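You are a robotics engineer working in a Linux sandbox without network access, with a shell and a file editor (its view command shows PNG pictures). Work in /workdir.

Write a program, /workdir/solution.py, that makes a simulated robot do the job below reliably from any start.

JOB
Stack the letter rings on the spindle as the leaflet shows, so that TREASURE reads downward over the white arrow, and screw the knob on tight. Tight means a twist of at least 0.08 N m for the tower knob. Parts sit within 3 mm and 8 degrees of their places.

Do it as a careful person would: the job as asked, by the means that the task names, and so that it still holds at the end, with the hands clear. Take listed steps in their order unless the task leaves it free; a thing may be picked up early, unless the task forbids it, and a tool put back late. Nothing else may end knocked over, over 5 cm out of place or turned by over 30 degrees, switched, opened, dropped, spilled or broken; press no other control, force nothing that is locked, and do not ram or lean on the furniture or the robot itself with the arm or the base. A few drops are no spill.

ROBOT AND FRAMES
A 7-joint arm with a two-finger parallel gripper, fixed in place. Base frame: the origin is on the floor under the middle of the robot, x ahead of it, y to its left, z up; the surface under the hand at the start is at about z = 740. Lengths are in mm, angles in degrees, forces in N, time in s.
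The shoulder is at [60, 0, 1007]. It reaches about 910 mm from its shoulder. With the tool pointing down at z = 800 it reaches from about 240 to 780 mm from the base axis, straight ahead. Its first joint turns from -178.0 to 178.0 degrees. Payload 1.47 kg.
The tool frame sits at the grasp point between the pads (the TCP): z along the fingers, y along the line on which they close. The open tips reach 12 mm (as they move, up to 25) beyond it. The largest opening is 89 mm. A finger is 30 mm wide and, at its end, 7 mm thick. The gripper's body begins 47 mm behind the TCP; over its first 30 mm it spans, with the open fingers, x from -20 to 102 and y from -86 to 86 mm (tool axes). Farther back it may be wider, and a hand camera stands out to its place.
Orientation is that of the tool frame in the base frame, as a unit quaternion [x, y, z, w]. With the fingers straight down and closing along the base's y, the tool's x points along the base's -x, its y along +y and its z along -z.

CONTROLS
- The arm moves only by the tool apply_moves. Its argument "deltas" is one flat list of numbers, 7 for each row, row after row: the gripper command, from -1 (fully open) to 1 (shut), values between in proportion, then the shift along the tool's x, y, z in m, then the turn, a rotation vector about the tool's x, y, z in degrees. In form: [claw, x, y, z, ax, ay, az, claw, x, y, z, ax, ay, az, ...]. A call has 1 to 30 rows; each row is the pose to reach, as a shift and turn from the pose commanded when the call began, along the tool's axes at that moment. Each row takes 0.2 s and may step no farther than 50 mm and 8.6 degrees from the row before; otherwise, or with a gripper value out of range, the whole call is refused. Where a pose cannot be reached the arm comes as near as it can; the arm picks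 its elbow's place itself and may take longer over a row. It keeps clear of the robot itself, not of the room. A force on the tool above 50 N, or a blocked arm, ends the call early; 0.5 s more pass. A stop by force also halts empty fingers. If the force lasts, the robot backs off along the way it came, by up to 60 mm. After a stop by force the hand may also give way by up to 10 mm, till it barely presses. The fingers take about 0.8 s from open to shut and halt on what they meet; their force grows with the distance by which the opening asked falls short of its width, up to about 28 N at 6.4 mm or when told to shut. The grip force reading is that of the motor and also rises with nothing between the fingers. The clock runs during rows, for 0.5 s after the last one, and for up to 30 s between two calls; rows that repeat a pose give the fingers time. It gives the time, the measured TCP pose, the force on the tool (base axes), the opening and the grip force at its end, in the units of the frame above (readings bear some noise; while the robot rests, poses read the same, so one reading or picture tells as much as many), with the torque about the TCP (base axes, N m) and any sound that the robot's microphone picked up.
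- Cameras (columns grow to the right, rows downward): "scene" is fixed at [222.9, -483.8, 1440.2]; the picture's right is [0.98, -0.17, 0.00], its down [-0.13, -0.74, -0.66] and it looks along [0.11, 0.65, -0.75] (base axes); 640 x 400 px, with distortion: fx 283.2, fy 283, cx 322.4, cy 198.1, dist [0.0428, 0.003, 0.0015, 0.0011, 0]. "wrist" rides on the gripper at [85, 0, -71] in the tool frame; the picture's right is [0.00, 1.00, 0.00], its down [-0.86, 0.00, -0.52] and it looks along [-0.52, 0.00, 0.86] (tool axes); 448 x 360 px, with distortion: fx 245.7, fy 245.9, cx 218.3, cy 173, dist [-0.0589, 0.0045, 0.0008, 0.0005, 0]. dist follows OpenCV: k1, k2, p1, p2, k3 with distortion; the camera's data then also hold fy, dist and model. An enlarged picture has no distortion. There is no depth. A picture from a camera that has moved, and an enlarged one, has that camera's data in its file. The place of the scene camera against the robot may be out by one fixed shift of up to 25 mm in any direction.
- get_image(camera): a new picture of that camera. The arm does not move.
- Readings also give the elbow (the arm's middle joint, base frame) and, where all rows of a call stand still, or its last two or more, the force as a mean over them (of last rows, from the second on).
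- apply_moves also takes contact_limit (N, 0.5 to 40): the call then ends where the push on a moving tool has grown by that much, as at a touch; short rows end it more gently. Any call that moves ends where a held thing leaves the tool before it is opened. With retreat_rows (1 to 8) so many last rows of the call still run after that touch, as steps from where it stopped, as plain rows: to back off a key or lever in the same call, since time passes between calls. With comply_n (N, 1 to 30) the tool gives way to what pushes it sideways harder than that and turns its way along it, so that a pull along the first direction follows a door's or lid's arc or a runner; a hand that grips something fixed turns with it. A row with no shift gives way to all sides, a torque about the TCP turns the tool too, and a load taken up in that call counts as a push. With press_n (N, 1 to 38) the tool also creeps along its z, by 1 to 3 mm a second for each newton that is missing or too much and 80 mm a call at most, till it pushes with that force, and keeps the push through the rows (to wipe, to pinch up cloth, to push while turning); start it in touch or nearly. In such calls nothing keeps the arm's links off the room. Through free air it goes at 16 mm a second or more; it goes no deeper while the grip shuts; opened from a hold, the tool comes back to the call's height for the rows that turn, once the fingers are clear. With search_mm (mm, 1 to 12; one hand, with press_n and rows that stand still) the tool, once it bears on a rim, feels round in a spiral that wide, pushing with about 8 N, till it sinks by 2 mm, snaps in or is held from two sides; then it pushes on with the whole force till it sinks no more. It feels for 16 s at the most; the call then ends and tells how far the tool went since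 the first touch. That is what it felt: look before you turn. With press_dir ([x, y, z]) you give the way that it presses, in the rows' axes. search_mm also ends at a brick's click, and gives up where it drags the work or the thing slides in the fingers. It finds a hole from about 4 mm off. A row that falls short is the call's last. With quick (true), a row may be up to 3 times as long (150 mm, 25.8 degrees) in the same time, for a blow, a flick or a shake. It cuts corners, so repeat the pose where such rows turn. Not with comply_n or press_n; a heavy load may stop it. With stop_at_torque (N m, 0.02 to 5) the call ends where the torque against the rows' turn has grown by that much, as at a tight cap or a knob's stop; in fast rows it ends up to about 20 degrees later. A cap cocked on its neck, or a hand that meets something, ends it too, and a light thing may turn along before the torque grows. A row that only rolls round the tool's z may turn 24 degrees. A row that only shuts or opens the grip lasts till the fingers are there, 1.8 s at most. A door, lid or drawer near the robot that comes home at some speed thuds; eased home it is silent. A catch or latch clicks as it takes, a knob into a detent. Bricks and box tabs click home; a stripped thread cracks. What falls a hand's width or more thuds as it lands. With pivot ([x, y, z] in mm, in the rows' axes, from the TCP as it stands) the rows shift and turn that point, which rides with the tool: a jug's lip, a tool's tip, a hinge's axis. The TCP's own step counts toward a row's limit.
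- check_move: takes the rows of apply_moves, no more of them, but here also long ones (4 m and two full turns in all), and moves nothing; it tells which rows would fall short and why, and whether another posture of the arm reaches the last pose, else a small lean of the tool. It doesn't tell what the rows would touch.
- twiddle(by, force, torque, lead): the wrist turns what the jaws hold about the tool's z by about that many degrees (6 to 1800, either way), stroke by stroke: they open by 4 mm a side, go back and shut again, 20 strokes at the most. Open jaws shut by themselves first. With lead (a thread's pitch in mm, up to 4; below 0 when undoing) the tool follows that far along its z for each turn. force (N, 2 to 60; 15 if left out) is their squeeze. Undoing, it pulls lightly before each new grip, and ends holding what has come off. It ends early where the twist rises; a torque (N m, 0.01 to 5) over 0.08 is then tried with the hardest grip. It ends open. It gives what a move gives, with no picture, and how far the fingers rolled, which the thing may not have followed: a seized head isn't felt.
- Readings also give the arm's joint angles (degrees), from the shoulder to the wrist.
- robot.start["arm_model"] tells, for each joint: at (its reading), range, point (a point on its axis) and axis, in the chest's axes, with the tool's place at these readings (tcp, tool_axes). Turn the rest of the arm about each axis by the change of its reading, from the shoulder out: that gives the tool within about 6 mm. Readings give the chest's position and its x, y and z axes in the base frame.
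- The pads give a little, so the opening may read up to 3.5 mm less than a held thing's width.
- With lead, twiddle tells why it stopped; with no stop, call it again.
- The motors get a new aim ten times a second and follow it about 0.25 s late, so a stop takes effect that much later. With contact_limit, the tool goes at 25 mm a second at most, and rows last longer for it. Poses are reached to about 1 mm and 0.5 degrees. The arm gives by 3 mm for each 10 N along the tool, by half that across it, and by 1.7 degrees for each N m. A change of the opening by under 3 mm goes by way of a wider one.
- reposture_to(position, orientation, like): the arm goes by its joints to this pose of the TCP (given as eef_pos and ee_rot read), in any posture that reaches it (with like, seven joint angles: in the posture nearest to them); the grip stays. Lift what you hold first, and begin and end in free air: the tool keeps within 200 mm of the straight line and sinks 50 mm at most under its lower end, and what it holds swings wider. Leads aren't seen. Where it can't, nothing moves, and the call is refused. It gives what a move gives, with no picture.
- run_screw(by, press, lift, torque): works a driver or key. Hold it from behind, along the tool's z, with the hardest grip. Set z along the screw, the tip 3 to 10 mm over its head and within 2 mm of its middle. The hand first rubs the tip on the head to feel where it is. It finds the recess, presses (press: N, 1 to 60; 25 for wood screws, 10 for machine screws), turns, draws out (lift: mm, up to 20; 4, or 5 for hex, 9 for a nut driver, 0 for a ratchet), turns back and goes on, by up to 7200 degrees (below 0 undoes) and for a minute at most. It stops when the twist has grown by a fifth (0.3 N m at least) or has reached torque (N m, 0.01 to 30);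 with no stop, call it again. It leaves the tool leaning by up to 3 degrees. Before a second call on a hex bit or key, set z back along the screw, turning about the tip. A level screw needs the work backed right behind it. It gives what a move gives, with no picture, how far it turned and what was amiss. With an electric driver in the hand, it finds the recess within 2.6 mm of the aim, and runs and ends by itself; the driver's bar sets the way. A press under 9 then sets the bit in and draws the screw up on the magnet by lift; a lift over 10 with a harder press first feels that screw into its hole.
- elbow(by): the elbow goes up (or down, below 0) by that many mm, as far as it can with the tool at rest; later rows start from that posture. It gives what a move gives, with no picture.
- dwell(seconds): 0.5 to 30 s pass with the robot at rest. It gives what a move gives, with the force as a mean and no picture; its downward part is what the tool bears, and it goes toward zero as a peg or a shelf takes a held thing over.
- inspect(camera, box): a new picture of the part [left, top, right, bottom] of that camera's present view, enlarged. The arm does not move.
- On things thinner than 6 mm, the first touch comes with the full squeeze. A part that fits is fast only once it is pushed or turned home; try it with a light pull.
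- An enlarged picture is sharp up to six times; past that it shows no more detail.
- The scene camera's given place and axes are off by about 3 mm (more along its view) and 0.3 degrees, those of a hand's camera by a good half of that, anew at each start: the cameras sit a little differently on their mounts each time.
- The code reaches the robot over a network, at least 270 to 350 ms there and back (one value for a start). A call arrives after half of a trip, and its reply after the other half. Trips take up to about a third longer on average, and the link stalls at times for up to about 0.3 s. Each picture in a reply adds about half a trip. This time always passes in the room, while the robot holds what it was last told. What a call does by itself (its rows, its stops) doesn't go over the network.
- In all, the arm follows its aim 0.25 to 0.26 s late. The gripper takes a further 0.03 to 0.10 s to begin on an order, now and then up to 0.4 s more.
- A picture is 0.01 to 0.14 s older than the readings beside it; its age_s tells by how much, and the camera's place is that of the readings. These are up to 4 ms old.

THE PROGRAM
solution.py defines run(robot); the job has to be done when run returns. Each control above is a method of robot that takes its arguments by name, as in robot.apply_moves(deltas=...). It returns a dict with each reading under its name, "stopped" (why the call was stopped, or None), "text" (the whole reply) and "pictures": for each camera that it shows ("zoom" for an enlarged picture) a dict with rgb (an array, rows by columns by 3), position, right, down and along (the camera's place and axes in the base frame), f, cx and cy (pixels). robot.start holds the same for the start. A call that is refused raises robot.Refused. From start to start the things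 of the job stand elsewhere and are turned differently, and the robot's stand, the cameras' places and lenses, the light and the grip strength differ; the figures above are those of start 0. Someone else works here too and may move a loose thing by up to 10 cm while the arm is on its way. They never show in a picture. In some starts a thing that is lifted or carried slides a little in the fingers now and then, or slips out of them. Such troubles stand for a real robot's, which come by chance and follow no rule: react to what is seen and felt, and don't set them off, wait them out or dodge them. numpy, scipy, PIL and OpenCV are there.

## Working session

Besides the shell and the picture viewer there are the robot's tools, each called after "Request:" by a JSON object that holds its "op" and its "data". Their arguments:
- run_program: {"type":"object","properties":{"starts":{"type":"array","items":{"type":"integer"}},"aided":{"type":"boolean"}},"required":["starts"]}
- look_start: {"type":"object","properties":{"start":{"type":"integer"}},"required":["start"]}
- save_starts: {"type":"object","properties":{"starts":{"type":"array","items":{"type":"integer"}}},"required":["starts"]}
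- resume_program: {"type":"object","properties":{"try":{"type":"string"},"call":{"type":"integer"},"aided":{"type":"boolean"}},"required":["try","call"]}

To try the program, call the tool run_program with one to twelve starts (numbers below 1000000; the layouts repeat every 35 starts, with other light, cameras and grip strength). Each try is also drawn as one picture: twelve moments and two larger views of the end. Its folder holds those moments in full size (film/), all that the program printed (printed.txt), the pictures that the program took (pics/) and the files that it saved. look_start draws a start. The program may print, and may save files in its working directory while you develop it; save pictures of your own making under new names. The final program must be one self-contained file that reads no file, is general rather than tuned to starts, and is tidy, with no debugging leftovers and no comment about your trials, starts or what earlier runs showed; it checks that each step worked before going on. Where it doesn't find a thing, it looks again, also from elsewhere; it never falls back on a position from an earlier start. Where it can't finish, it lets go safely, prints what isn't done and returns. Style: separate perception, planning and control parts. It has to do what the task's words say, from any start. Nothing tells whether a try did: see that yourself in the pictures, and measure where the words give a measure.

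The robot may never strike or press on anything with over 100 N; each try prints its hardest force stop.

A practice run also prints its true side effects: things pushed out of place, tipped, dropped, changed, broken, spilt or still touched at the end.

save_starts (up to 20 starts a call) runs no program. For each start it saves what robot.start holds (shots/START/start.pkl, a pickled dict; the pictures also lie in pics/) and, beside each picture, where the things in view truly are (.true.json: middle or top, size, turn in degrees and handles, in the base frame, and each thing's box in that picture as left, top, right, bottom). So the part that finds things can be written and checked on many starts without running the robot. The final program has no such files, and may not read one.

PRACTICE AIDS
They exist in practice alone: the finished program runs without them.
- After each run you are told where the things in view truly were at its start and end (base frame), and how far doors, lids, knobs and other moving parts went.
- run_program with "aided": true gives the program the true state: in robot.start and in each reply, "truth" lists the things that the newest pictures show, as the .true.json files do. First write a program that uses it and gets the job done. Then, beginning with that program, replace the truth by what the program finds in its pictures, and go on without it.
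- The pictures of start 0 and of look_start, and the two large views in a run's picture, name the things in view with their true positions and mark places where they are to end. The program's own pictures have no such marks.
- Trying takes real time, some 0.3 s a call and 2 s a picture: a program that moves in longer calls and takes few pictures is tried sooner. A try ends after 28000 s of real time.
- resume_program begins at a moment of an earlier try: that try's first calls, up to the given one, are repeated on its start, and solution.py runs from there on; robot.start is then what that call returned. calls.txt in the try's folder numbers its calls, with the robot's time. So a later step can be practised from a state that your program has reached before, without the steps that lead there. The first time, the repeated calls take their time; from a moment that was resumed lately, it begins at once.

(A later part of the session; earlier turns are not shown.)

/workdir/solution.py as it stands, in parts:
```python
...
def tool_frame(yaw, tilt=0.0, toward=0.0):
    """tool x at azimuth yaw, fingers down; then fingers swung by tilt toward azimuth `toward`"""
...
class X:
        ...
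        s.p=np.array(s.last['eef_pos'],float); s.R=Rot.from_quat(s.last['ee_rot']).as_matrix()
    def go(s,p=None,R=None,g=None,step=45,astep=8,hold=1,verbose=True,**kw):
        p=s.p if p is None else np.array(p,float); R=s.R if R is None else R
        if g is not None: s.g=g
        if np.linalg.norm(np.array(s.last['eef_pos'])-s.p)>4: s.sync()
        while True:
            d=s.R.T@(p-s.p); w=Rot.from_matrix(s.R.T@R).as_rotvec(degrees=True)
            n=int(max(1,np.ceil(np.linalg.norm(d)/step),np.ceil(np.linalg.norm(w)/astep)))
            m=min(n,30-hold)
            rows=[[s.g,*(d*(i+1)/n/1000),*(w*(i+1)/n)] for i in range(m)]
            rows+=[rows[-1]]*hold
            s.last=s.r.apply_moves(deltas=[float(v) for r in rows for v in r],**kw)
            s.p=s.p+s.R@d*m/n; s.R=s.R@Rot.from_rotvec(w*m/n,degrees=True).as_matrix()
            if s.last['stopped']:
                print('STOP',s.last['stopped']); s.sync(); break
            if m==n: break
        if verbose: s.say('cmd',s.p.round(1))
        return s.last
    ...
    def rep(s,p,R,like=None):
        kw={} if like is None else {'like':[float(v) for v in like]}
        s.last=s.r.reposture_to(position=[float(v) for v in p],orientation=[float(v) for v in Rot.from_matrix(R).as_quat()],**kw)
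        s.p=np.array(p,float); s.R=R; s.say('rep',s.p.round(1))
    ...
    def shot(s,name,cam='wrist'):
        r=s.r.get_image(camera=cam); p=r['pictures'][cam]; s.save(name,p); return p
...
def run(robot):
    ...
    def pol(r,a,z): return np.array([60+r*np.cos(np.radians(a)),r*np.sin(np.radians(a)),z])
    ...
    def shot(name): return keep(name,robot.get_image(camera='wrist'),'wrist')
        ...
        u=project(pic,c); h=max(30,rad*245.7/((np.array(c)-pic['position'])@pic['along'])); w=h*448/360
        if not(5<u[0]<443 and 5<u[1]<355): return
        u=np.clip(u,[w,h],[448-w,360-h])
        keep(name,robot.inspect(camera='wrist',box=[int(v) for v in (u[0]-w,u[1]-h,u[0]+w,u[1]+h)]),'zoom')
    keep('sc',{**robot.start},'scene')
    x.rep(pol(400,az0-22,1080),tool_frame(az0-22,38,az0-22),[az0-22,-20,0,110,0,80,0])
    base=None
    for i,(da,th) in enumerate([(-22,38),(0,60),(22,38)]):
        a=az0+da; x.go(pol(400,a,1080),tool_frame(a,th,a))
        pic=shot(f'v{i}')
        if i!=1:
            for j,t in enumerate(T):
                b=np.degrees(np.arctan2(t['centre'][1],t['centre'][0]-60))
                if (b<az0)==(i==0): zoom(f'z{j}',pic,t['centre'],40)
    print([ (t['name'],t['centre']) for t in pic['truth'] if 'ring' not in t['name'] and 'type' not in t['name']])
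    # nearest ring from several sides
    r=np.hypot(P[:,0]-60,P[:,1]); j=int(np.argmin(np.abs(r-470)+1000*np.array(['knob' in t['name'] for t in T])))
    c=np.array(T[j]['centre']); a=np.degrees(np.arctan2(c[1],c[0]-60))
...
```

Request:
{"op": "run_program", "data": {"starts": [1,2,8,9,12,15,17,19,23,26,30,33], "aided": true}}

```text
start 1: the program crashed; ended at 5 s after 3 calls; force stops 0; side effects: none; picture: runs/011_start1/film.png
truly, at the start (base frame, mm): letter ring middle [391.0, -206.0, 746.0], turned 154.0 degrees; letter ring middle [503.0, -122.0, 746.0], turned -108.0 degrees; letter ring middle [666.0, -227.0, 746.0], turned 45.0 degrees; letter ring middle [541.0, -32.0, 746.0], turned 50.0 degrees; letter ring middle [678.0, 261.0, 746.0], turned -168.0 degrees; letter ring middle [764.0, -291.0, 746.0], turned -162.0 degrees; letter ring middle [575.0, -332.0, 746.0], turned 69.0 degrees; letter ring middle [670.0, 107.0, 746.0], turned 143.0 degrees; tower knob middle [442.0, 17.0, 749.0], turned 62.0 degrees; type block middle [530.0, -499.0, 756.0], turned -86.0 degrees; type block middle [586.0, -499.0, 756.0], turned -90.0 degrees; type block middle [530.0, -552.0, 756.0], turned -86.0 degrees; type block middle [642.0, -499.0, 756.0], turned -88.0 degrees; type block middle [586.0, -552.0, 756.0], turned -89.0 degrees; type block middle [530.0, -605.0, 756.0], turned -93.0 degrees; type block middle [642.0, -552.0, 756.0], turned -98.0 degrees
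truly, at the end (base frame, mm): letter ring middle [391.0, -206.0, 746.0], turned 154.0 degrees; letter ring middle [503.0, -122.0, 746.0], turned -108.0 degrees; letter ring middle [666.0, -227.0, 746.0], turned 45.0 degrees; letter ring middle [541.0, -32.0, 746.0], turned 50.0 degrees; letter ring middle [678.0, 261.0, 746.0], turned -168.0 degrees; letter ring middle [764.0, -291.0, 746.0], turned -162.0 degrees; letter ring middle [575.0, -332.0, 746.0], turned 69.0 degrees; letter ring middle [670.0, 107.0, 746.0], turned 143.0 degrees; tower knob middle [442.0, 17.0, 749.0], turned 62.0 degrees; type block middle [530.0, -499.0, 756.0], turned -86.0 degrees
rep [ 386.3 -231.3 1080. ] t 3.1 pos [386.5, -231.1, 1080.1] rerr [ 0.06 -0.11  0.03] F [0.2, -0.1, -0.5] M [0.03, 0.04, 0.04] op 88.7 0.2 q [-2.0, -48.6, -27.4, 148.4, -38.0, 42.4, 28.3]
cmd [ 386.3 -231.3 1080. ] t 4.4 pos [386.8, -231.2, 1079.8] rerr [-0.15 -0.04 -0.04] F [-0.7, -0.3, 0.5] M [-0.01, -0.01, 0.03] op 88.7 0.1 q [-2.0, -48.5, -27.4, 148.4, -38.1, 42.4, 28.3]
Traceback (most recent call last):
  File "solution.py", line 89, in run
    pic=shot(f'v{i}')
  File "solution.py", line 78, in shot
    def shot(name): return keep(name,robot.get_image(camera='wrist'),'wrist')
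                           ~~~~^^^^^^^^^^^^^^^^^^^^^^^^^^^^^^^^^^^^^^^^^^^^^^
  File "solution.py", line 76, in keep
    pic=dict(r['pictures'][cam]); pic['truth']=r['truth']; pic['state']={k:r[k] for k in ('eef_pos','ee_rot','opening','joint angles')}
                                                                           ~^^^
KeyError: 'eef_pos'

start 2: the program crashed; ended at 6 s after 3 calls; force stops 0; side effects: none; picture: runs/011_start2/film.png
truly, at the start (base frame, mm): letter ring middle [723.0, -152.0, 746.0], turned 119.0 degrees; letter ring middle [559.0, 22.0, 746.0], turned -92.0 degrees; letter ring middle [498.0, -90.0, 746.0], turned 172.0 degrees; letter ring middle [695.0, -341.0, 746.0], turned -151.0 degrees; letter ring middle [697.0, 119.0, 746.0], turned 163.0 degrees; letter ring middle [384.0, -212.0, 746.0], turned -154.0 degrees; letter ring middle [615.0, -403.0, 746.0], turned 5.0 degrees; letter ring middle [706.0, -60.0, 746.0], turned -29.0 degrees; tower knob middle [689.0, -271.0, 749.0], turned 148.0 degrees; code tower base middle [595.0, -200.0, 811.0], turned -90.0 degrees
truly, at the end (base frame, mm): letter ring middle [723.0, -152.0, 746.0], turned 119.0 degrees; letter ring middle [559.0, 22.0, 746.0], turned -92.0 degrees; letter ring middle [498.0, -90.0, 746.0], turned 172.0 degrees; letter ring middle [695.0, -341.0, 746.0], turned -151.0 degrees; letter ring middle [697.0, 119.0, 746.0], turned 163.0 degrees; letter ring middle [384.0, -212.0, 746.0], turned -154.0 degrees; letter ring middle [615.0, -403.0, 746.0], turned 5.0 degrees; letter ring middle [706.0, -60.0, 746.0], turned -29.0 degrees; tower knob middle [689.0, -271.0, 749.0], turned 148.0 degrees; code tower base middle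 [595.0, -200.0, 811.0], turned -90.0 degrees
rep [ 385.3 -232.8 1080. ] t 4.4 pos [385.8, -232.7, 1079.7] rerr [ 0.02 -0.13  0.01] F [-0.1, 0.0, 0.0] M [-0.01, 0.05, -0.01] op 88.8 0.1 q [-2.9, -48.4, -27.0, 148.6, -37.4, 41.9, 27.7]
cmd [ 385.3 -232.8 1080. ] t 5.7 pos [386.0, -232.7, 1079.9] rerr [-0.05 -0.22  0.13] F [-0.3, 0.0, -0.8] M [0.0, 0.02, -0.01] op 88.8 0.0 q [-2.9, -48.4, -27.1, 148.6, -37.4, 41.9, 27.6]
Traceback (most recent call last):
  File "solution.py", line 89, in run
    pic=shot(f'v{i}')
  File "solution.py", line 78, in shot
    def shot(name): return keep(name,robot.get_image(camera='wrist'),'wrist')
                           ~~~~^^^^^^^^^^^^^^^^^^^^^^^^^^^^^^^^^^^^^^^^^^^^^^
  File "solution.py", line 76, in keep
    pic=dict(r['pictures'][cam]); pic['truth']=r['truth']; pic['state']={k:r[k] for k in ('eef_pos','ee_rot','opening','joint angles')}
                                                                           ~^^^
KeyError: 'eef_pos'

start 8: the program crashed; ended at 5 s after 3 calls; force stops 0; side effects: none; picture: runs/011_start8/film.png
truly, at the start (base frame, mm): letter ring middle [745.0, 28.0, 746.0], turned 66.0 degrees; letter ring middle [446.0, 76.0, 746.0], turned 168.0 degrees; letter ring middle [436.0, -201.0, 746.0], turned -18.0 degrees; letter ring middle [611.0, 87.0, 746.0], turned 5.0 degrees; letter ring middle [569.0, 179.0, 746.0], turned -176.0 degrees; letter ring middle [603.0, -231.0, 746.0], turned -35.0 degrees; letter ring middle [591.0, -371.0, 746.0], turned -145.0 degrees; letter ring middle [705.0, 109.0, 746.0], turned 22.0 degrees; tower knob middle [536.0, -31.0, 749.0], turned -111.0 degrees; type block middle [530.0, -499.0, 756.0], turned -86.0 degrees; type block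 middle [530.0, -552.0, 756.0], turned -86.0 degrees; type block middle [586.0, -499.0, 756.0], turned -90.0 degrees
truly, at the end (base frame, mm): letter ring middle [745.0, 28.0, 746.0], turned 66.0 degrees; letter ring middle [446.0, 76.0, 746.0], turned 168.0 degrees; letter ring middle [436.0, -201.0, 746.0], turned -18.0 degrees; letter ring middle [611.0, 87.0, 746.0], turned 5.0 degrees; letter ring middle [569.0, 179.0, 746.0], turned -176.0 degrees; letter ring middle [603.0, -231.0, 746.0], turned -35.0 degrees; letter ring middle [591.0, -371.0, 746.0], turned -145.0 degrees; letter ring middle [705.0, 109.0, 746.0], turned 22.0 degrees; tower knob middle [536.0, -31.0, 749.0], turned -111.0 degrees; code tower base middle [645.0, -50.0, 811.0], turned -90.0 degrees
rep [ 438.2 -130.1 1080. ] t 2.9 pos [437.8, -129.8, 1079.9] rerr [-0.1  -0.21  0.09] F [-0.4, 0.3, -0.4] M [0.02, -0.03, -0.02] op 89.0 0.0 q [11.0, -47.7, -25.1, 148.9, -34.8, 40.8, 25.6]
cmd [ 438.2 -130.1 1080. ] t 4.1 pos [437.8, -129.8, 1079.9] rerr [-0.07 -0.22 -0.02] F [1.2, -0.1, -0.3] M [0.01, 0.01, -0.01] op 89.0 0.0 q [10.9, -47.6, -25.0, 148.9, -34.8, 40.8, 25.7]
Traceback (most recent call last):
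  File "solution.py", line 89, in run
    pic=shot(f'v{i}')
  File "solution.py", line 78, in shot
    def shot(name): return keep(name,robot.get_image(camera='wrist'),'wrist')
                           ~~~~^^^^^^^^^^^^^^^^^^^^^^^^^^^^^^^^^^^^^^^^^^^^^^
  File "solution.py", line 76, in keep
    pic=dict(r['pictures'][cam]); pic['truth']=r['truth']; pic['state']={k:r[k] for k in ('eef_pos','ee_rot','opening','joint angles')}
                                                                           ~^^^
KeyError: 'eef_pos'

start 9: the program crashed; ended at 5 s after 3 calls; force stops 0; side effects: none; picture: runs/011_start9/film.png
truly, at the start (base frame, mm): letter ring middle [708.0, 260.0, 746.0], turned 168.0 degrees; letter ring middle [684.0, 444.0, 746.0], turned -33.0 degrees; letter ring middle [588.0, 155.0, 746.0], turned -56.0 degrees; letter ring middle [629.0, 604.0, 746.0], turned 137.0 degrees; letter ring middle [490.0, 398.0, 746.0], turned -133.0 degrees; letter ring middle [395.0, 144.0, 746.0], turned 60.0 degrees; letter ring middle [490.0, 85.0, 746.0], turned -150.0 degrees; letter ring middle [715.0, 342.0, 746.0], turned -67.0 degrees; tower knob middle [578.0, -3.0, 749.0], turned -167.0 degrees; type block middle [480.0, -149.0, 756.0], turned -86.0 degrees; type block middle [536.0, -149.0, 756.0], turned -90.0 degrees; code tower base middle [595.0, 300.0, 811.0], turned -90.0 degrees
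truly, at the end (base frame, mm): letter ring middle [708.0, 260.0, 746.0], turned 168.0 degrees; letter ring middle [684.0, 444.0, 746.0], turned -33.0 degrees; letter ring middle [588.0, 155.0, 746.0], turned -56.0 degrees; letter ring middle [629.0, 604.0, 746.0], turned 137.0 degrees; letter ring middle [490.0, 398.0, 746.0], turned -133.0 degrees; letter ring middle [395.0, 144.0, 746.0], turned 60.0 degrees; letter ring middle [490.0, 85.0, 746.0], turned -150.0 degrees; letter ring middle [715.0, 342.0, 746.0], turned -67.0 degrees; tower knob middle [578.0, -3.0, 749.0], turned -167.0 degrees; type block middle [480.0, -149.0, 756.0], turned -86.0 degrees; type block middle [536.0, -149.0, 756.0], turned -90.0 degrees; type block middle [592.0, -149.0, 756.0], turned -88.0 degrees; type block middle [480.0, -202.0, 756.0], turned -86.0 degrees; type block middle [536.0, -202.0, 756.0], turned -89.0 degrees; type block middle [592.0, -202.0, 756.0], turned -98.0 degrees; type block middle [480.0, -255.0, 756.0], turned -93.0 degrees
rep [ 458.9   29.4 1080. ] t 3.2 pos [459.5, 29.3, 1079.9] rerr [0.21 0.16 0.1 ] F [0.7, 0.0, 0.3] M [0.02, 0.01, 0.02] op 88.8 0.0 q [-27.4, -47.7, 26.0, 148.4, 36.1, 41.9, -26.8]
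cmd [ 458.9   29.4 1080. ] t 4.4 pos [459.0, 29.3, 1080.3] rerr [0.06 0.15 0.17] F [0.2, 0.6, 0.5] M [0.03, 0.01, -0.05] op 88.8 0.1 q [-27.3, -47.8, 25.9, 148.4, 36.0, 42.0, -26.9]
Traceback (most recent call last):
  File "solution.py", line 89, in run
    pic=shot(f'v{i}')
  File "solution.py", line 78, in shot
    def shot(name): return keep(name,robot.get_image(camera='wrist'),'wrist')
                           ~~~~^^^^^^^^^^^^^^^^^^^^^^^^^^^^^^^^^^^^^^^^^^^^^^
  File "solution.py", line 76, in keep
    pic=dict(r['pictures'][cam]); pic['truth']=r['truth']; pic['state']={k:r[k] for k in ('eef_pos','ee_rot','opening','joint angles')}
                                                                           ~^^^
KeyError: 'eef_pos'

start 12: the program crashed; ended at 0 s after 1 calls; force stops 0; side effects: none; picture: runs/011_start12/film.png
truly, at the start (base frame, mm): letter ring middle [644.0, -209.0, 746.0], turned -158.0 degrees; letter ring middle [698.0, -82.0, 746.0], turned 35.0 degrees; letter ring middle [666.0, -368.0, 746.0], turned -159.0 degrees; letter ring middle [404.0, -172.0, 746.0], turned -26.0 degrees; letter ring middle [573.0, 54.0, 746.0], turned -85.0 degrees; letter ring middle [564.0, -299.0, 746.0], turned -87.0 degrees; letter ring middle [488.0, -206.0, 746.0], turned -135.0 degrees; letter ring middle [687.0, 31.0, 746.0], turned -47.0 degrees; tower knob middle [749.0, 125.0, 749.0], turned 70.0 degrees; code tower base middle [595.0, -100.0, 811.0], turned -90.0 degrees; leaflet middle [872.0, -151.0, 873.0], turned -87.0 degrees
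truly, at the end (base frame, mm): letter ring middle [644.0, -209.0, 746.0], turned -158.0 degrees; letter ring middle [698.0, -82.0, 746.0], turned 35.0 degrees; letter ring middle [666.0, -368.0, 746.0], turned -159.0 degrees; letter ring middle [404.0, -172.0, 746.0], turned -26.0 degrees; letter ring middle [573.0, 54.0, 746.0], turned -85.0 degrees; letter ring middle [564.0, -299.0, 746.0], turned -87.0 degrees; letter ring middle [488.0, -206.0, 746.0], turned -135.0 degrees; letter ring middle [687.0, 31.0, 746.0], turned -47.0 degrees; tower knob middle [749.0, 125.0, 749.0], turned 70.0 degrees; code tower base middle [595.0, -100.0, 811.0], turned -90.0 degrees; leaflet middle [872.0, -151.0, 873.0], turned -87.0 degrees
Traceback (most recent call last):
  File "solution.py", line 85, in run
    x.rep(pol(400,az0-22,1080),tool_frame(az0-22,38,az0-22),[az0-22,-20,0,110,0,80,0])
    ~~~~~^^^^^^^^^^^^^^^^^^^^^^^^^^^^^^^^^^^^^^^^^^^^^^^^^^^^^^^^^^^^^^^^^^^^^^^^^^^^^
  File "solution.py", line 41, in rep
    s.last=s.r.reposture_to(position=[float(v) for v in p],orientation=[float(v) for v in Rot.from_matrix(R).as_quat()],**kw)
           ~~~~~~~~~~~~~~~~^^^^^^^^^^^^^^^^^^^^^^^^^^^^^^^^^^^^^^^^^^^^^^^^^^^^^^^^^^^^^^^^^^^^^^^^^^^^^^^^^^^^^^^^^^^^^^^^^^
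Refused: it found no way there; nothing moved

start 15: the program crashed; ended at 4 s after 3 calls; force stops 0; side effects: none; picture: runs/011_start15/film.png
truly, at the start (base frame, mm): letter ring middle [393.0, 460.0, 746.0], turned 175.0 degrees; letter ring middle [272.0, 811.0, 746.0], turned -111.0 degrees; letter ring middle [433.0, 348.0, 746.0], turned 91.0 degrees; letter ring middle [244.0, 709.0, 746.0], turned -173.0 degrees; letter ring middle [142.0, 552.0, 746.0], turned -101.0 degrees; letter ring middle [279.0, 529.0, 746.0], turned -174.0 degrees; letter ring middle [528.0, 407.0, 746.0], turned -97.0 degrees; letter ring middle [103.0, 663.0, 746.0], turned 68.0 degrees; tower knob middle [444.0, 511.0, 749.0], turned 99.0 degrees
truly, at the end (base frame, mm): letter ring middle [393.0, 460.0, 746.0], turned 175.0 degrees; letter ring middle [272.0, 811.0, 746.0], turned -111.0 degrees; letter ring middle [433.0, 348.0, 746.0], turned 91.0 degrees; letter ring middle [244.0, 709.0, 746.0], turned -173.0 degrees; letter ring middle [142.0, 552.0, 746.0], turned -101.0 degrees; letter ring middle [279.0, 529.0, 746.0], turned -174.0 degrees; letter ring middle [528.0, 407.0, 746.0], turned -97.0 degrees; letter ring middle [103.0, 663.0, 746.0], turned 68.0 degrees; tower knob middle [444.0, 511.0, 749.0], turned 99.0 degrees; type block middle [586.0, 234.0, 756.0], turned -41.0 degrees; type block middle [626.0, 274.0, 756.0], turned -45.0 degrees; type block middle [624.0, 197.0, 756.0], turned -41.0 degrees
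rep [ 340.3  285.4 1080. ] t 2.5 pos [341.0, 285.1, 1080.2] rerr [0.38 0.03 0.06] F [-0.5, 0.1, 0.1] M [0.0, -0.03, 0.0] op 88.9 0.1 q [11.1, -49.0, 28.1, 148.3, 39.5, 42.9, -29.3]
cmd [ 340.3  285.4 1080. ] t 3.8 pos [340.2, 285.2, 1080.0] rerr [ 0.24 -0.03  0.13] F [-0.1, 0.8, 0.0] M [-0.02, 0.0, -0.01] op 88.9 0.0 q [11.2, -49.1, 28.0, 148.4, 39.5, 43.0, -29.4]
Traceback (most recent call last):
  File "solution.py", line 89, in run
    pic=shot(f'v{i}')
  File "solution.py", line 78, in shot
    def shot(name): return keep(name,robot.get_image(camera='wrist'),'wrist')
                           ~~~~^^^^^^^^^^^^^^^^^^^^^^^^^^^^^^^^^^^^^^^^^^^^^^
  File "solution.py", line 76, in keep
    pic=dict(r['pictures'][cam]); pic['truth']=r['truth']; pic['state']={k:r[k] for k in ('eef_pos','ee_rot','opening','joint angles')}
                                                                           ~^^^
KeyError: 'eef_pos'

start 17: the program crashed; ended at 5 s after 3 calls; force stops 0; side effects: none; picture: runs/011_start17/film.png
truly, at the start (base frame, mm): letter ring middle [604.0, -326.0, 746.0], turned 160.0 degrees; letter ring middle [462.0, -109.0, 746.0], turned 169.0 degrees; letter ring middle [616.0, -411.0, 746.0], turned 118.0 degrees; letter ring middle [485.0, 65.0, 746.0], turned -176.0 degrees; letter ring middle [616.0, 64.0, 746.0], turned 54.0 degrees; letter ring middle [484.0, -215.0, 746.0], turned -131.0 degrees; letter ring middle [432.0, -526.0, 746.0], turned -2.0 degrees; letter ring middle [535.0, -73.0, 746.0], turned 167.0 degrees; tower knob middle [481.0, -432.0, 749.0], turned -4.0 degrees
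truly, at the end (base frame, mm): letter ring middle [604.0, -326.0, 746.0], turned 160.0 degrees; letter ring middle [462.0, -109.0, 746.0], turned 169.0 degrees; letter ring middle [616.0, -411.0, 746.0], turned 118.0 degrees; letter ring middle [485.0, 65.0, 746.0], turned -176.0 degrees; letter ring middle [616.0, 64.0, 746.0], turned 54.0 degrees; letter ring middle [484.0, -215.0, 746.0], turned -131.0 degrees; letter ring middle [432.0, -526.0, 746.0], turned -2.0 degrees; letter ring middle [535.0, -73.0, 746.0], turned 167.0 degrees; tower knob middle [481.0, -432.0, 749.0], turned -4.0 degrees; code tower base middle [595.0, -200.0, 811.0], turned -90.0 degrees
rep [ 323.3 -301.1 1080. ] t 3.5 pos [323.0, -300.8, 1079.8] rerr [-0.2  -0.25  0.07] F [-0.6, -0.5, 0.3] M [0.0, 0.0, -0.01] op 88.9 0.0 q [-81.2, -48.5, 26.7, 148.7, 37.6, 41.9, -27.9]
cmd [ 323.3 -301.1 1080. ] t 4.8 pos [323.0, -300.9, 1079.8] rerr [-0.1 -0.3  0.1] F [-0.2, -0.8, 0.9] M [0.01, 0.03, 0.0] op 88.9 0.1 q [-81.2, -48.5, 26.7, 148.7, 37.5, 41.9, -27.8]
Traceback (most recent call last):
  File "solution.py", line 89, in run
    pic=shot(f'v{i}')
  File "solution.py", line 78, in shot
    def shot(name): return keep(name,robot.get_image(camera='wrist'),'wrist')
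                           ~~~~^^^^^^^^^^^^^^^^^^^^^^^^^^^^^^^^^^^^^^^^^^^^^^
  File "solution.py", line 76, in keep
    pic=dict(r['pictures'][cam]); pic['truth']=r['truth']; pic['state']={k:r[k] for k in ('eef_pos','ee_rot','opening','joint angles')}
                                                                           ~^^^
KeyError: 'eef_pos'

start 19: the program crashed; ended at 5 s after 3 calls; force stops 0; side effects: none; picture: runs/011_start19/film.png
truly, at the start (base frame, mm): letter ring middle [683.0, 436.0, 746.0], turned 49.0 degrees; letter ring middle [678.0, 524.0, 746.0], turned 67.0 degrees; letter ring middle [481.0, -19.0, 746.0], turned -142.0 degrees; letter ring middle [330.0, 438.0, 746.0], turned 117.0 degrees; letter ring middle [560.0, 407.0, 746.0], turned -60.0 degrees; letter ring middle [390.0, 261.0, 746.0], turned -115.0 degrees; letter ring middle [459.0, 118.0, 746.0], turned 89.0 degrees; letter ring middle [460.0, 470.0, 746.0], turned 161.0 degrees; tower knob middle [602.0, 106.0, 749.0], turned 135.0 degrees; type block middle [480.0, -149.0, 756.0], turned -86.0 degrees; code tower base middle [595.0, 300.0, 811.0], turned -90.0 degrees; type block middle [536.0, -149.0, 756.0], turned -90.0 degrees; type block middle [480.0, -202.0, 756.0], turned -86.0 degrees; type block middle [592.0, -149.0, 756.0], turned -88.0 degrees; type block middle [536.0, -202.0, 756.0], turned -89.0 degrees
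truly, at the end (base frame, mm): letter ring middle [683.0, 436.0, 746.0], turned 49.0 degrees; letter ring middle [678.0, 524.0, 746.0], turned 67.0 degrees; letter ring middle [481.0, -19.0, 746.0], turned -142.0 degrees; letter ring middle [330.0, 438.0, 746.0], turned 117.0 degrees; letter ring middle [560.0, 407.0, 746.0], turned -60.0 degrees; letter ring middle [390.0, 261.0, 746.0], turned -115.0 degrees; letter ring middle [459.0, 118.0, 746.0], turned 89.0 degrees; letter ring middle [460.0, 470.0, 746.0], turned 161.0 degrees; tower knob middle [602.0, 106.0, 749.0], turned 135.0 degrees; code tower base middle [595.0, 300.0, 811.0], turned -90.0 degrees; type block middle [480.0, -149.0, 756.0], turned -86.0 degrees
rep [ 430.8  150.  1080. ] t 3.0 pos [430.7, 149.9, 1079.3] rerr [ 0.01 -0.05 -0.08] F [-0.9, 0.4, 0.1] M [-0.02, -0.03, -0.01] op 88.8 0.0 q [-11.1, -48.6, 27.3, 148.6, 37.8, 42.3, -27.9]
cmd [ 430.8  150.  1080. ] t 4.2 pos [430.8, 150.2, 1079.5] rerr [-0.02 -0.06  0.03] F [0.2, 0.3, 0.3] M [-0.01, 0.0, -0.01] op 88.8 0.1 q [-11.1, -48.5, 27.3, 148.5, 37.7, 42.3, -28.0]
Traceback (most recent call last):
  File "solution.py", line 89, in run
    pic=shot(f'v{i}')
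  File "solution.py", line 78, in shot
    def shot(name): return keep(name,robot.get_image(camera='wrist'),'wrist')
                           ~~~~^^^^^^^^^^^^^^^^^^^^^^^^^^^^^^^^^^^^^^^^^^^^^^
  File "solution.py", line 76, in keep
    pic=dict(r['pictures'][cam]); pic['truth']=r['truth']; pic['state']={k:r[k] for k in ('eef_pos','ee_rot','opening','joint angles')}
                                                                           ~^^^
KeyError: 'eef_pos'

start 23: the program crashed; ended at 4 s after 3 calls; force stops 0; side effects: none; picture: runs/011_start23/film.png
truly, at the start (base frame, mm): letter ring middle [400.0, 209.0, 746.0], turned 148.0 degrees; letter ring middle [704.0, 449.0, 746.0], turned 78.0 degrees; letter ring middle [475.0, 90.0, 746.0], turned 117.0 degrees; letter ring middle [408.0, 490.0, 746.0], turned -140.0 degrees; letter ring middle [515.0, 512.0, 746.0], turned -125.0 degrees; letter ring middle [596.0, 174.0, 746.0], turned 7.0 degrees; letter ring middle [432.0, 403.0, 746.0], turned 156.0 degrees; letter ring middle [505.0, 645.0, 746.0], turned -139.0 degrees; tower knob middle [470.0, 292.0, 749.0], turned -60.0 degrees
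truly, at the end (base frame, mm): letter ring middle [400.0, 209.0, 746.0], turned 148.0 degrees; letter ring middle [704.0, 449.0, 746.0], turned 78.0 degrees; letter ring middle [475.0, 90.0, 746.0], turned 117.0 degrees; letter ring middle [408.0, 490.0, 746.0], turned -140.0 degrees; letter ring middle [515.0, 512.0, 746.0], turned -125.0 degrees; letter ring middle [596.0, 174.0, 746.0], turned 7.0 degrees; letter ring middle [432.0, 403.0, 746.0], turned 156.0 degrees; letter ring middle [505.0, 645.0, 746.0], turned -139.0 degrees; tower knob middle [470.0, 292.0, 749.0], turned -60.0 degrees; type block middle [480.0, -99.0, 756.0], turned -86.0 degrees; code tower base middle [595.0, 350.0, 811.0], turned -90.0 degrees; type block middle [536.0, -99.0, 756.0], turned -90.0 degrees; type block middle [592.0, -99.0, 756.0], turned -88.0 degrees; type block middle [480.0, -152.0, 756.0], turned -86.0 degrees
rep [ 430.5  150.9 1080. ] t 2.7 pos [430.5, 150.5, 1080.3] rerr [ 0.13  0.12 -0.29] F [0.4, -0.4, -0.4] M [-0.01, 0.01, 0.01] op 88.7 0.1 q [-11.4, -48.6, 27.4, 148.3, 38.0, 42.8, -27.8]
cmd [ 430.5  150.9 1080. ] t 3.9 pos [430.5, 151.1, 1080.1] rerr [ 0.08  0.18 -0.16] F [-0.4, -0.3, 0.2] M [-0.02, 0.0, 0.02] op 88.7 0.0 q [-11.3, -48.6, 27.5, 148.3, 37.9, 42.7, -27.9]
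Traceback (most recent call last):
  File "solution.py", line 89, in run
    pic=shot(f'v{i}')
  File "solution.py", line 78, in shot
    def shot(name): return keep(name,robot.get_image(camera='wrist'),'wrist')
                           ~~~~^^^^^^^^^^^^^^^^^^^^^^^^^^^^^^^^^^^^^^^^^^^^^^
  File "solution.py", line 76, in keep
    pic=dict(r['pictures'][cam]); pic['truth']=r['truth']; pic['state']={k:r[k] for k in ('eef_pos','ee_rot','opening','joint angles')}
                                                                           ~^^^
KeyError: 'eef_pos'

start 26: the program crashed; ended at 5 s after 3 calls; force stops 0; side effects: none; picture: runs/011_start26/film.png
truly, at the start (base frame, mm): letter ring middle [468.0, 345.0, 746.0], turned -53.0 degrees; letter ring middle [554.0, 462.0, 746.0], turned 90.0 degrees; letter ring middle [605.0, 155.0, 746.0], turned 126.0 degrees; letter ring middle [562.0, 625.0, 746.0], turned 112.0 degrees; letter ring middle [714.0, 173.0, 746.0], turned -85.0 degrees; letter ring middle [575.0, 68.0, 746.0], turned 19.0 degrees; letter ring middle [521.0, 202.0, 746.0], turned 135.0 degrees; letter ring middle [653.0, 442.0, 746.0], turned 134.0 degrees; tower knob middle [721.0, 2.0, 749.0], turned 140.0 degrees; code tower base middle [645.0, 300.0, 811.0], turned -90.0 degrees
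truly, at the end (base frame, mm): letter ring middle [468.0, 345.0, 746.0], turned -53.0 degrees; letter ring middle [554.0, 462.0, 746.0], turned 90.0 degrees; letter ring middle [605.0, 155.0, 746.0], turned 126.0 degrees; letter ring middle [562.0, 625.0, 746.0], turned 112.0 degrees; letter ring middle [714.0, 173.0, 746.0], turned -85.0 degrees; letter ring middle [575.0, 68.0, 746.0], turned 19.0 degrees; letter ring middle [521.0, 202.0, 746.0], turned 135.0 degrees; letter ring middle [653.0, 442.0, 746.0], turned 134.0 degrees; tower knob middle [721.0, 2.0, 749.0], turned 140.0 degrees; type block middle [530.0, -149.0, 756.0], turned -86.0 degrees; type block middle [586.0, -149.0, 756.0], turned -90.0 degrees; type block middle [530.0, -202.0, 756.0], turned -86.0 degrees; type block middle [642.0, -149.0, 756.0], turned -88.0 degrees; type block middle [586.0, -202.0, 756.0], turned -89.0 degrees; type block middle [530.0, -255.0, 756.0], turned -93.0 degrees; type block middle [642.0, -202.0, 756.0], turned -98.0 degrees
rep [ 460.    -4.1 1080. ] t 3.3 pos [459.8, -4.4, 1079.8] rerr [ 0.12  0.19 -0.1 ] F [1.3, 0.2, 0.6] M [-0.02, -0.02, 0.0] op 88.7 0.0 q [-30.0, -47.2, 24.5, 148.7, 33.8, 40.9, -24.9]
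cmd [ 460.    -4.1 1080. ] t 4.5 pos [459.9, -4.2, 1079.9] rerr [-0.03  0.19 -0.03] F [-0.2, 0.0, -0.3] M [0.03, -0.01, 0.0] op 88.7 0.0 q [-29.9, -47.2, 24.5, 148.7, 33.7, 40.9, -25.0]
Traceback (most recent call last):
  File "solution.py", line 89, in run
    pic=shot(f'v{i}')
  File "solution.py", line 78, in shot
    def shot(name): return keep(name,robot.get_image(camera='wrist'),'wrist')
                           ~~~~^^^^^^^^^^^^^^^^^^^^^^^^^^^^^^^^^^^^^^^^^^^^^^
  File "solution.py", line 76, in keep
    pic=dict(r['pictures'][cam]); pic['truth']=r['truth']; pic['state']={k:r[k] for k in ('eef_pos','ee_rot','opening','joint angles')}
                                                                           ~^^^
KeyError: 'eef_pos'

start 30: the program crashed; ended at 5 s after 3 calls; force stops 0; side effects: none; picture: runs/011_start30/film.png
truly, at the start (base frame, mm): letter ring middle [662.0, 330.0, 746.0], turned -176.0 degrees; letter ring middle [466.0, 233.0, 746.0], turned -78.0 degrees; letter ring middle [511.0, -41.0, 746.0], turned -50.0 degrees; letter ring middle [571.0, 468.0, 746.0], turned -101.0 degrees; letter ring middle [705.0, 192.0, 746.0], turned 42.0 degrees; letter ring middle [659.0, 38.0, 746.0], turned 83.0 degrees; letter ring middle [549.0, 331.0, 746.0], turned 95.0 degrees; letter ring middle [697.0, 414.0, 746.0], turned -95.0 degrees; tower knob middle [485.0, 80.0, 749.0], turned 139.0 degrees; code tower base middle [595.0, 200.0, 811.0], turned -90.0 degrees
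truly, at the end (base frame, mm): letter ring middle [662.0, 330.0, 746.0], turned -176.0 degrees; letter ring middle [466.0, 233.0, 746.0], turned -78.0 degrees; letter ring middle [511.0, -41.0, 746.0], turned -50.0 degrees; letter ring middle [571.0, 468.0, 746.0], turned -101.0 degrees; letter ring middle [705.0, 192.0, 746.0], turned 42.0 degrees; letter ring middle [659.0, 38.0, 746.0], turned 83.0 degrees; letter ring middle [549.0, 331.0, 746.0], turned 95.0 degrees; letter ring middle [697.0, 414.0, 746.0], turned -95.0 degrees; tower knob middle [485.0, 80.0, 749.0], turned 139.0 degrees; code tower base middle [595.0, 200.0, 811.0], turned -90.0 degrees; type block middle [480.0, -249.0, 756.0], turned -86.0 degrees; type block middle [536.0, -249.0, 756.0], turned -90.0 degrees; type block middle [592.0, -249.0, 756.0], turned -88.0 degrees
rep [ 459.6   17.5 1080. ] t 3.2 pos [459.4, 17.3, 1079.6] rerr [-0.02 -0.07 -0.34] F [-0.4, 0.3, -0.2] M [-0.03, -0.04, -0.07] op 88.9 0.1 q [-27.9, -47.8, 25.5, 148.9, 35.0, 40.9, -25.6]
cmd [ 459.6   17.5 1080. ] t 4.4 pos [459.5, 17.7, 1079.8] rerr [-0.09 -0.18 -0.12] F [0.2, 0.3, -0.8] M [0.01, -0.01, -0.04] op 88.9 0.0 q [-27.9, -47.8, 25.5, 148.9, 35.0, 40.9, -25.7]
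Traceback (most recent call last):
  File "solution.py", line 89, in run
    pic=shot(f'v{i}')
  File "solution.py", line 78, in shot
    def shot(name): return keep(name,robot.get_image(camera='wrist'),'wrist')
                           ~~~~^^^^^^^^^^^^^^^^^^^^^^^^^^^^^^^^^^^^^^^^^^^^^^
  File "solution.py", line 76, in keep
    pic=dict(r['pictures'][cam]); pic['truth']=r['truth']; pic['state']={k:r[k] for k in ('eef_pos','ee_rot','opening','joint angles')}
                                                                           ~^^^
KeyError: 'eef_pos'

start 33: the program crashed; ended at 5 s after 3 calls; force stops 0; side effects: none; picture: runs/011_start33/film.png
truly, at the start (base frame, mm): letter ring middle [664.0, 69.0, 746.0], turned -9.0 degrees; letter ring middle [626.0, 337.0, 746.0], turned 26.0 degrees; letter ring middle [395.0, 58.0, 746.0], turned -104.0 degrees; letter ring middle [711.0, 266.0, 746.0], turned 116.0 degrees; letter ring middle [388.0, 264.0, 746.0], turned 109.0 degrees; letter ring middle [513.0, 47.0, 746.0], turned -39.0 degrees; letter ring middle [676.0, -41.0, 746.0], turned 118.0 degrees; letter ring middle [469.0, 151.0, 746.0], turned 174.0 degrees; tower knob middle [725.0, 99.0, 749.0], turned 169.0 degrees; type block middle [480.0, -249.0, 756.0], turned -86.0 degrees; type block middle [536.0, -249.0, 756.0], turned -90.0 degrees; code tower base middle [595.0, 200.0, 811.0], turned -90.0 degrees
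truly, at the end (base frame, mm): letter ring middle [664.0, 69.0, 746.0], turned -9.0 degrees; letter ring middle [626.0, 337.0, 746.0], turned 26.0 degrees; letter ring middle [395.0, 58.0, 746.0], turned -104.0 degrees; letter ring middle [711.0, 266.0, 746.0], turned 116.0 degrees; letter ring middle [388.0, 264.0, 746.0], turned 109.0 degrees; letter ring middle [513.0, 47.0, 746.0], turned -39.0 degrees; letter ring middle [676.0, -41.0, 746.0], turned 118.0 degrees; letter ring middle [469.0, 151.0, 746.0], turned 174.0 degrees; tower knob middle [725.0, 99.0, 749.0], turned 169.0 degrees; type block middle [480.0, -249.0, 756.0], turned -86.0 degrees; type block middle [536.0, -249.0, 756.0], turned -90.0 degrees; type block middle [592.0, -249.0, 756.0], turned -88.0 degrees; type block middle [480.0, -302.0, 756.0], turned -86.0 degrees; type block middle [536.0, -302.0, 756.0], turned -89.0 degrees; type block middle [592.0, -302.0, 756.0], turned -98.0 degrees; type block middle [480.0, -355.0, 756.0], turned -93.0 degrees
rep [ 451.1  -83.7 1080. ] t 3.1 pos [451.3, -83.6, 1079.9] rerr [-0.05  0.08 -0.09] F [0.0, 0.0, 0.5] M [0.01, 0.02, -0.06] op 88.8 0.0 q [19.5, -47.9, -26.1, 148.5, -36.3, 41.8, 27.0]
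cmd [ 451.1  -83.7 1080. ] t 4.3 pos [451.1, -83.9, 1079.8] rerr [-0.02  0.07 -0.2 ] F [-0.8, 0.0, -0.3] M [0.0, 0.02, 0.02] op 88.8 0.1 q [19.4, -47.9, -26.0, 148.5, -36.2, 41.8, 27.1]
Traceback (most recent call last):
  File "solution.py", line 89, in run
    pic=shot(f'v{i}')
  File "solution.py", line 78, in shot
    def shot(name): return keep(name,robot.get_image(camera='wrist'),'wrist')
                           ~~~~^^^^^^^^^^^^^^^^^^^^^^^^^^^^^^^^^^^^^^^^^^^^^^
  File "solution.py", line 76, in keep
    pic=dict(r['pictures'][cam]); pic['truth']=r['truth']; pic['state']={k:r[k] for k in ('eef_pos','ee_rot','opening','joint angles')}
                                                                           ~^^^
KeyError: 'eef_pos'
```

```bash
cd /workdir; rm -rf runs/011_*; python - <<'E'
s=open('solution.py').read()
s=s.replace("{k:r[k] for k in ('eef_pos','ee_rot','opening','joint angles')}\n        pickle.dump(pic,open(name+'.pkl','wb')); return pic","{k:x.last[k] for k in ('eef_pos','ee_rot','opening','joint angles')}\n        pickle.dump(pic,open(name+'.pkl','wb')); return pic")
s=s.replace("    x.rep(pol(400,az0-22,1080),tool_frame(az0-22,38,az0-22),[az0-22,-20,0,110,0,80,0])\n","""    q=x.last['joint angles']; e=x.p; ah=np.degrees(np.arctan2(e[1],e[0]-60)); y0=180 if q[6]<0 else -180
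    p0=x.p.copy()
    for f in (.25,.5,.75): 
        y=y0+(az0-22-y0)*f; x.go(pol(np.hypot(e[0]-60,e[1])*(1-f)+480*f,ah+(az0-22-ah)*f,p0[2]*(1-f)+1080*f),tool_frame(y,38*f*f,y),hold=0,verbose=False)
""")
s=s.replace("pol(400,a,1080)","pol(480,a,1080)").replace("x.go(c+[0,0,190],tool_frame(a+dy","x.go(c+[0,0,190],tool_frame(a+dy").replace("verbose=True,**kw","verbose=False,**kw").replace("tool_frame(a,th,a))\n        pic=shot(f'v{i}')","tool_frame(a,th,a),verbose=True)\n        pic=shot(f'v{i}')")
open('solution.py','w').write(s)
E
```

```text
(no output)
```

Request:
{"op": "run_program", "data": {"starts": [12], "aided": true}}

```text
start 12: the program ran to its end; ended at 54 s after 44 calls; force stops 0; side effects: none; picture: runs/012_start12/film.png
truly, at the start (base frame, mm): letter ring middle [644.0, -209.0, 746.0], turned -158.0 degrees; letter ring middle [698.0, -82.0, 746.0], turned 35.0 degrees; letter ring middle [666.0, -368.0, 746.0], turned -159.0 degrees; letter ring middle [404.0, -172.0, 746.0], turned -26.0 degrees; letter ring middle [573.0, 54.0, 746.0], turned -85.0 degrees; letter ring middle [564.0, -299.0, 746.0], turned -87.0 degrees; letter ring middle [488.0, -206.0, 746.0], turned -135.0 degrees; letter ring middle [687.0, 31.0, 746.0], turned -47.0 degrees; tower knob middle [749.0, 125.0, 749.0], turned 70.0 degrees; code tower base middle [595.0, -100.0, 811.0], turned -90.0 degrees; leaflet middle [872.0, -151.0, 873.0], turned -87.0 degrees
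truly, at the end (base frame, mm): letter ring middle [644.0, -209.0, 746.0], turned -158.0 degrees; letter ring middle [698.0, -82.0, 746.0], turned 35.0 degrees; letter ring middle [666.0, -368.0, 746.0], turned -159.0 degrees; letter ring middle [404.0, -172.0, 746.0], turned -26.0 degrees; letter ring middle [573.0, 54.0, 746.0], turned -85.0 degrees; letter ring middle [564.0, -299.0, 746.0], turned -87.0 degrees; letter ring middle [488.0, -206.0, 746.0], turned -135.0 degrees; letter ring middle [687.0, 31.0, 746.0], turned -47.0 degrees; tower knob middle [749.0, 125.0, 749.0], turned 70.0 degrees; code tower base middle [595.0, -100.0, 811.0], turned -90.0 degrees; leaflet middle [872.0, -151.0, 873.0], turned -87.0 degrees
cmd [ 436.1 -298.2 1080. ] t 9.2 pos [435.6, -297.8, 1080.1] rerr [ 0.09 -0.09  0.05] F [-0.3, -0.7, 0.5] M [0.01, 0.01, 0.03] op 88.8 0.1 q [-4.4, -29.4, -30.9, 137.6, -29.6, 32.3, 21.6]
cmd [ 520.4 -135.6 1080. ] t 14.4 pos [521.5, -135.7, 1079.2] rerr [-0.27  0.18 -0.09] F [-1.2, 0.8, 0.2] M [-0.07, -0.03, -0.01] op 88.8 0.0 q [-19.0, -25.7, -7.4, 152.1, -46.8, -8.4, 38.8]
cmd [ 537.7   46.7 1080. ] t 17.2 pos [538.6, 47.6, 1078.9] rerr [-0.06  0.    0.21] F [-1.2, 0.2, 0.9] M [-0.01, -0.02, 0.01] op 88.8 0.1 q [30.5, -26.9, -23.0, 138.1, -21.4, 30.0, 15.4]
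[('tower knob', [749.0, 125.0, 749.0]), ('code tower base', [595.0, -100.0, 811.0])]
base guess [ 608. -104.  765.]
{'stopped': None, 'text': 'would fall short: row 2, 3, 4 (row 2: the arm is stretched; short by 303.0 mm and 0.0 degrees; another posture of the arm reaches the last pose)', 'would fall short': 'row 2, 3, 4 (row 2: the arm is stretched; short by 303.0 mm and 0.0 degrees; another posture of the arm reaches the last pose)'}
{'stopped': None, 'text': 'every row is in reach', 'every row is in reach': ''}
```

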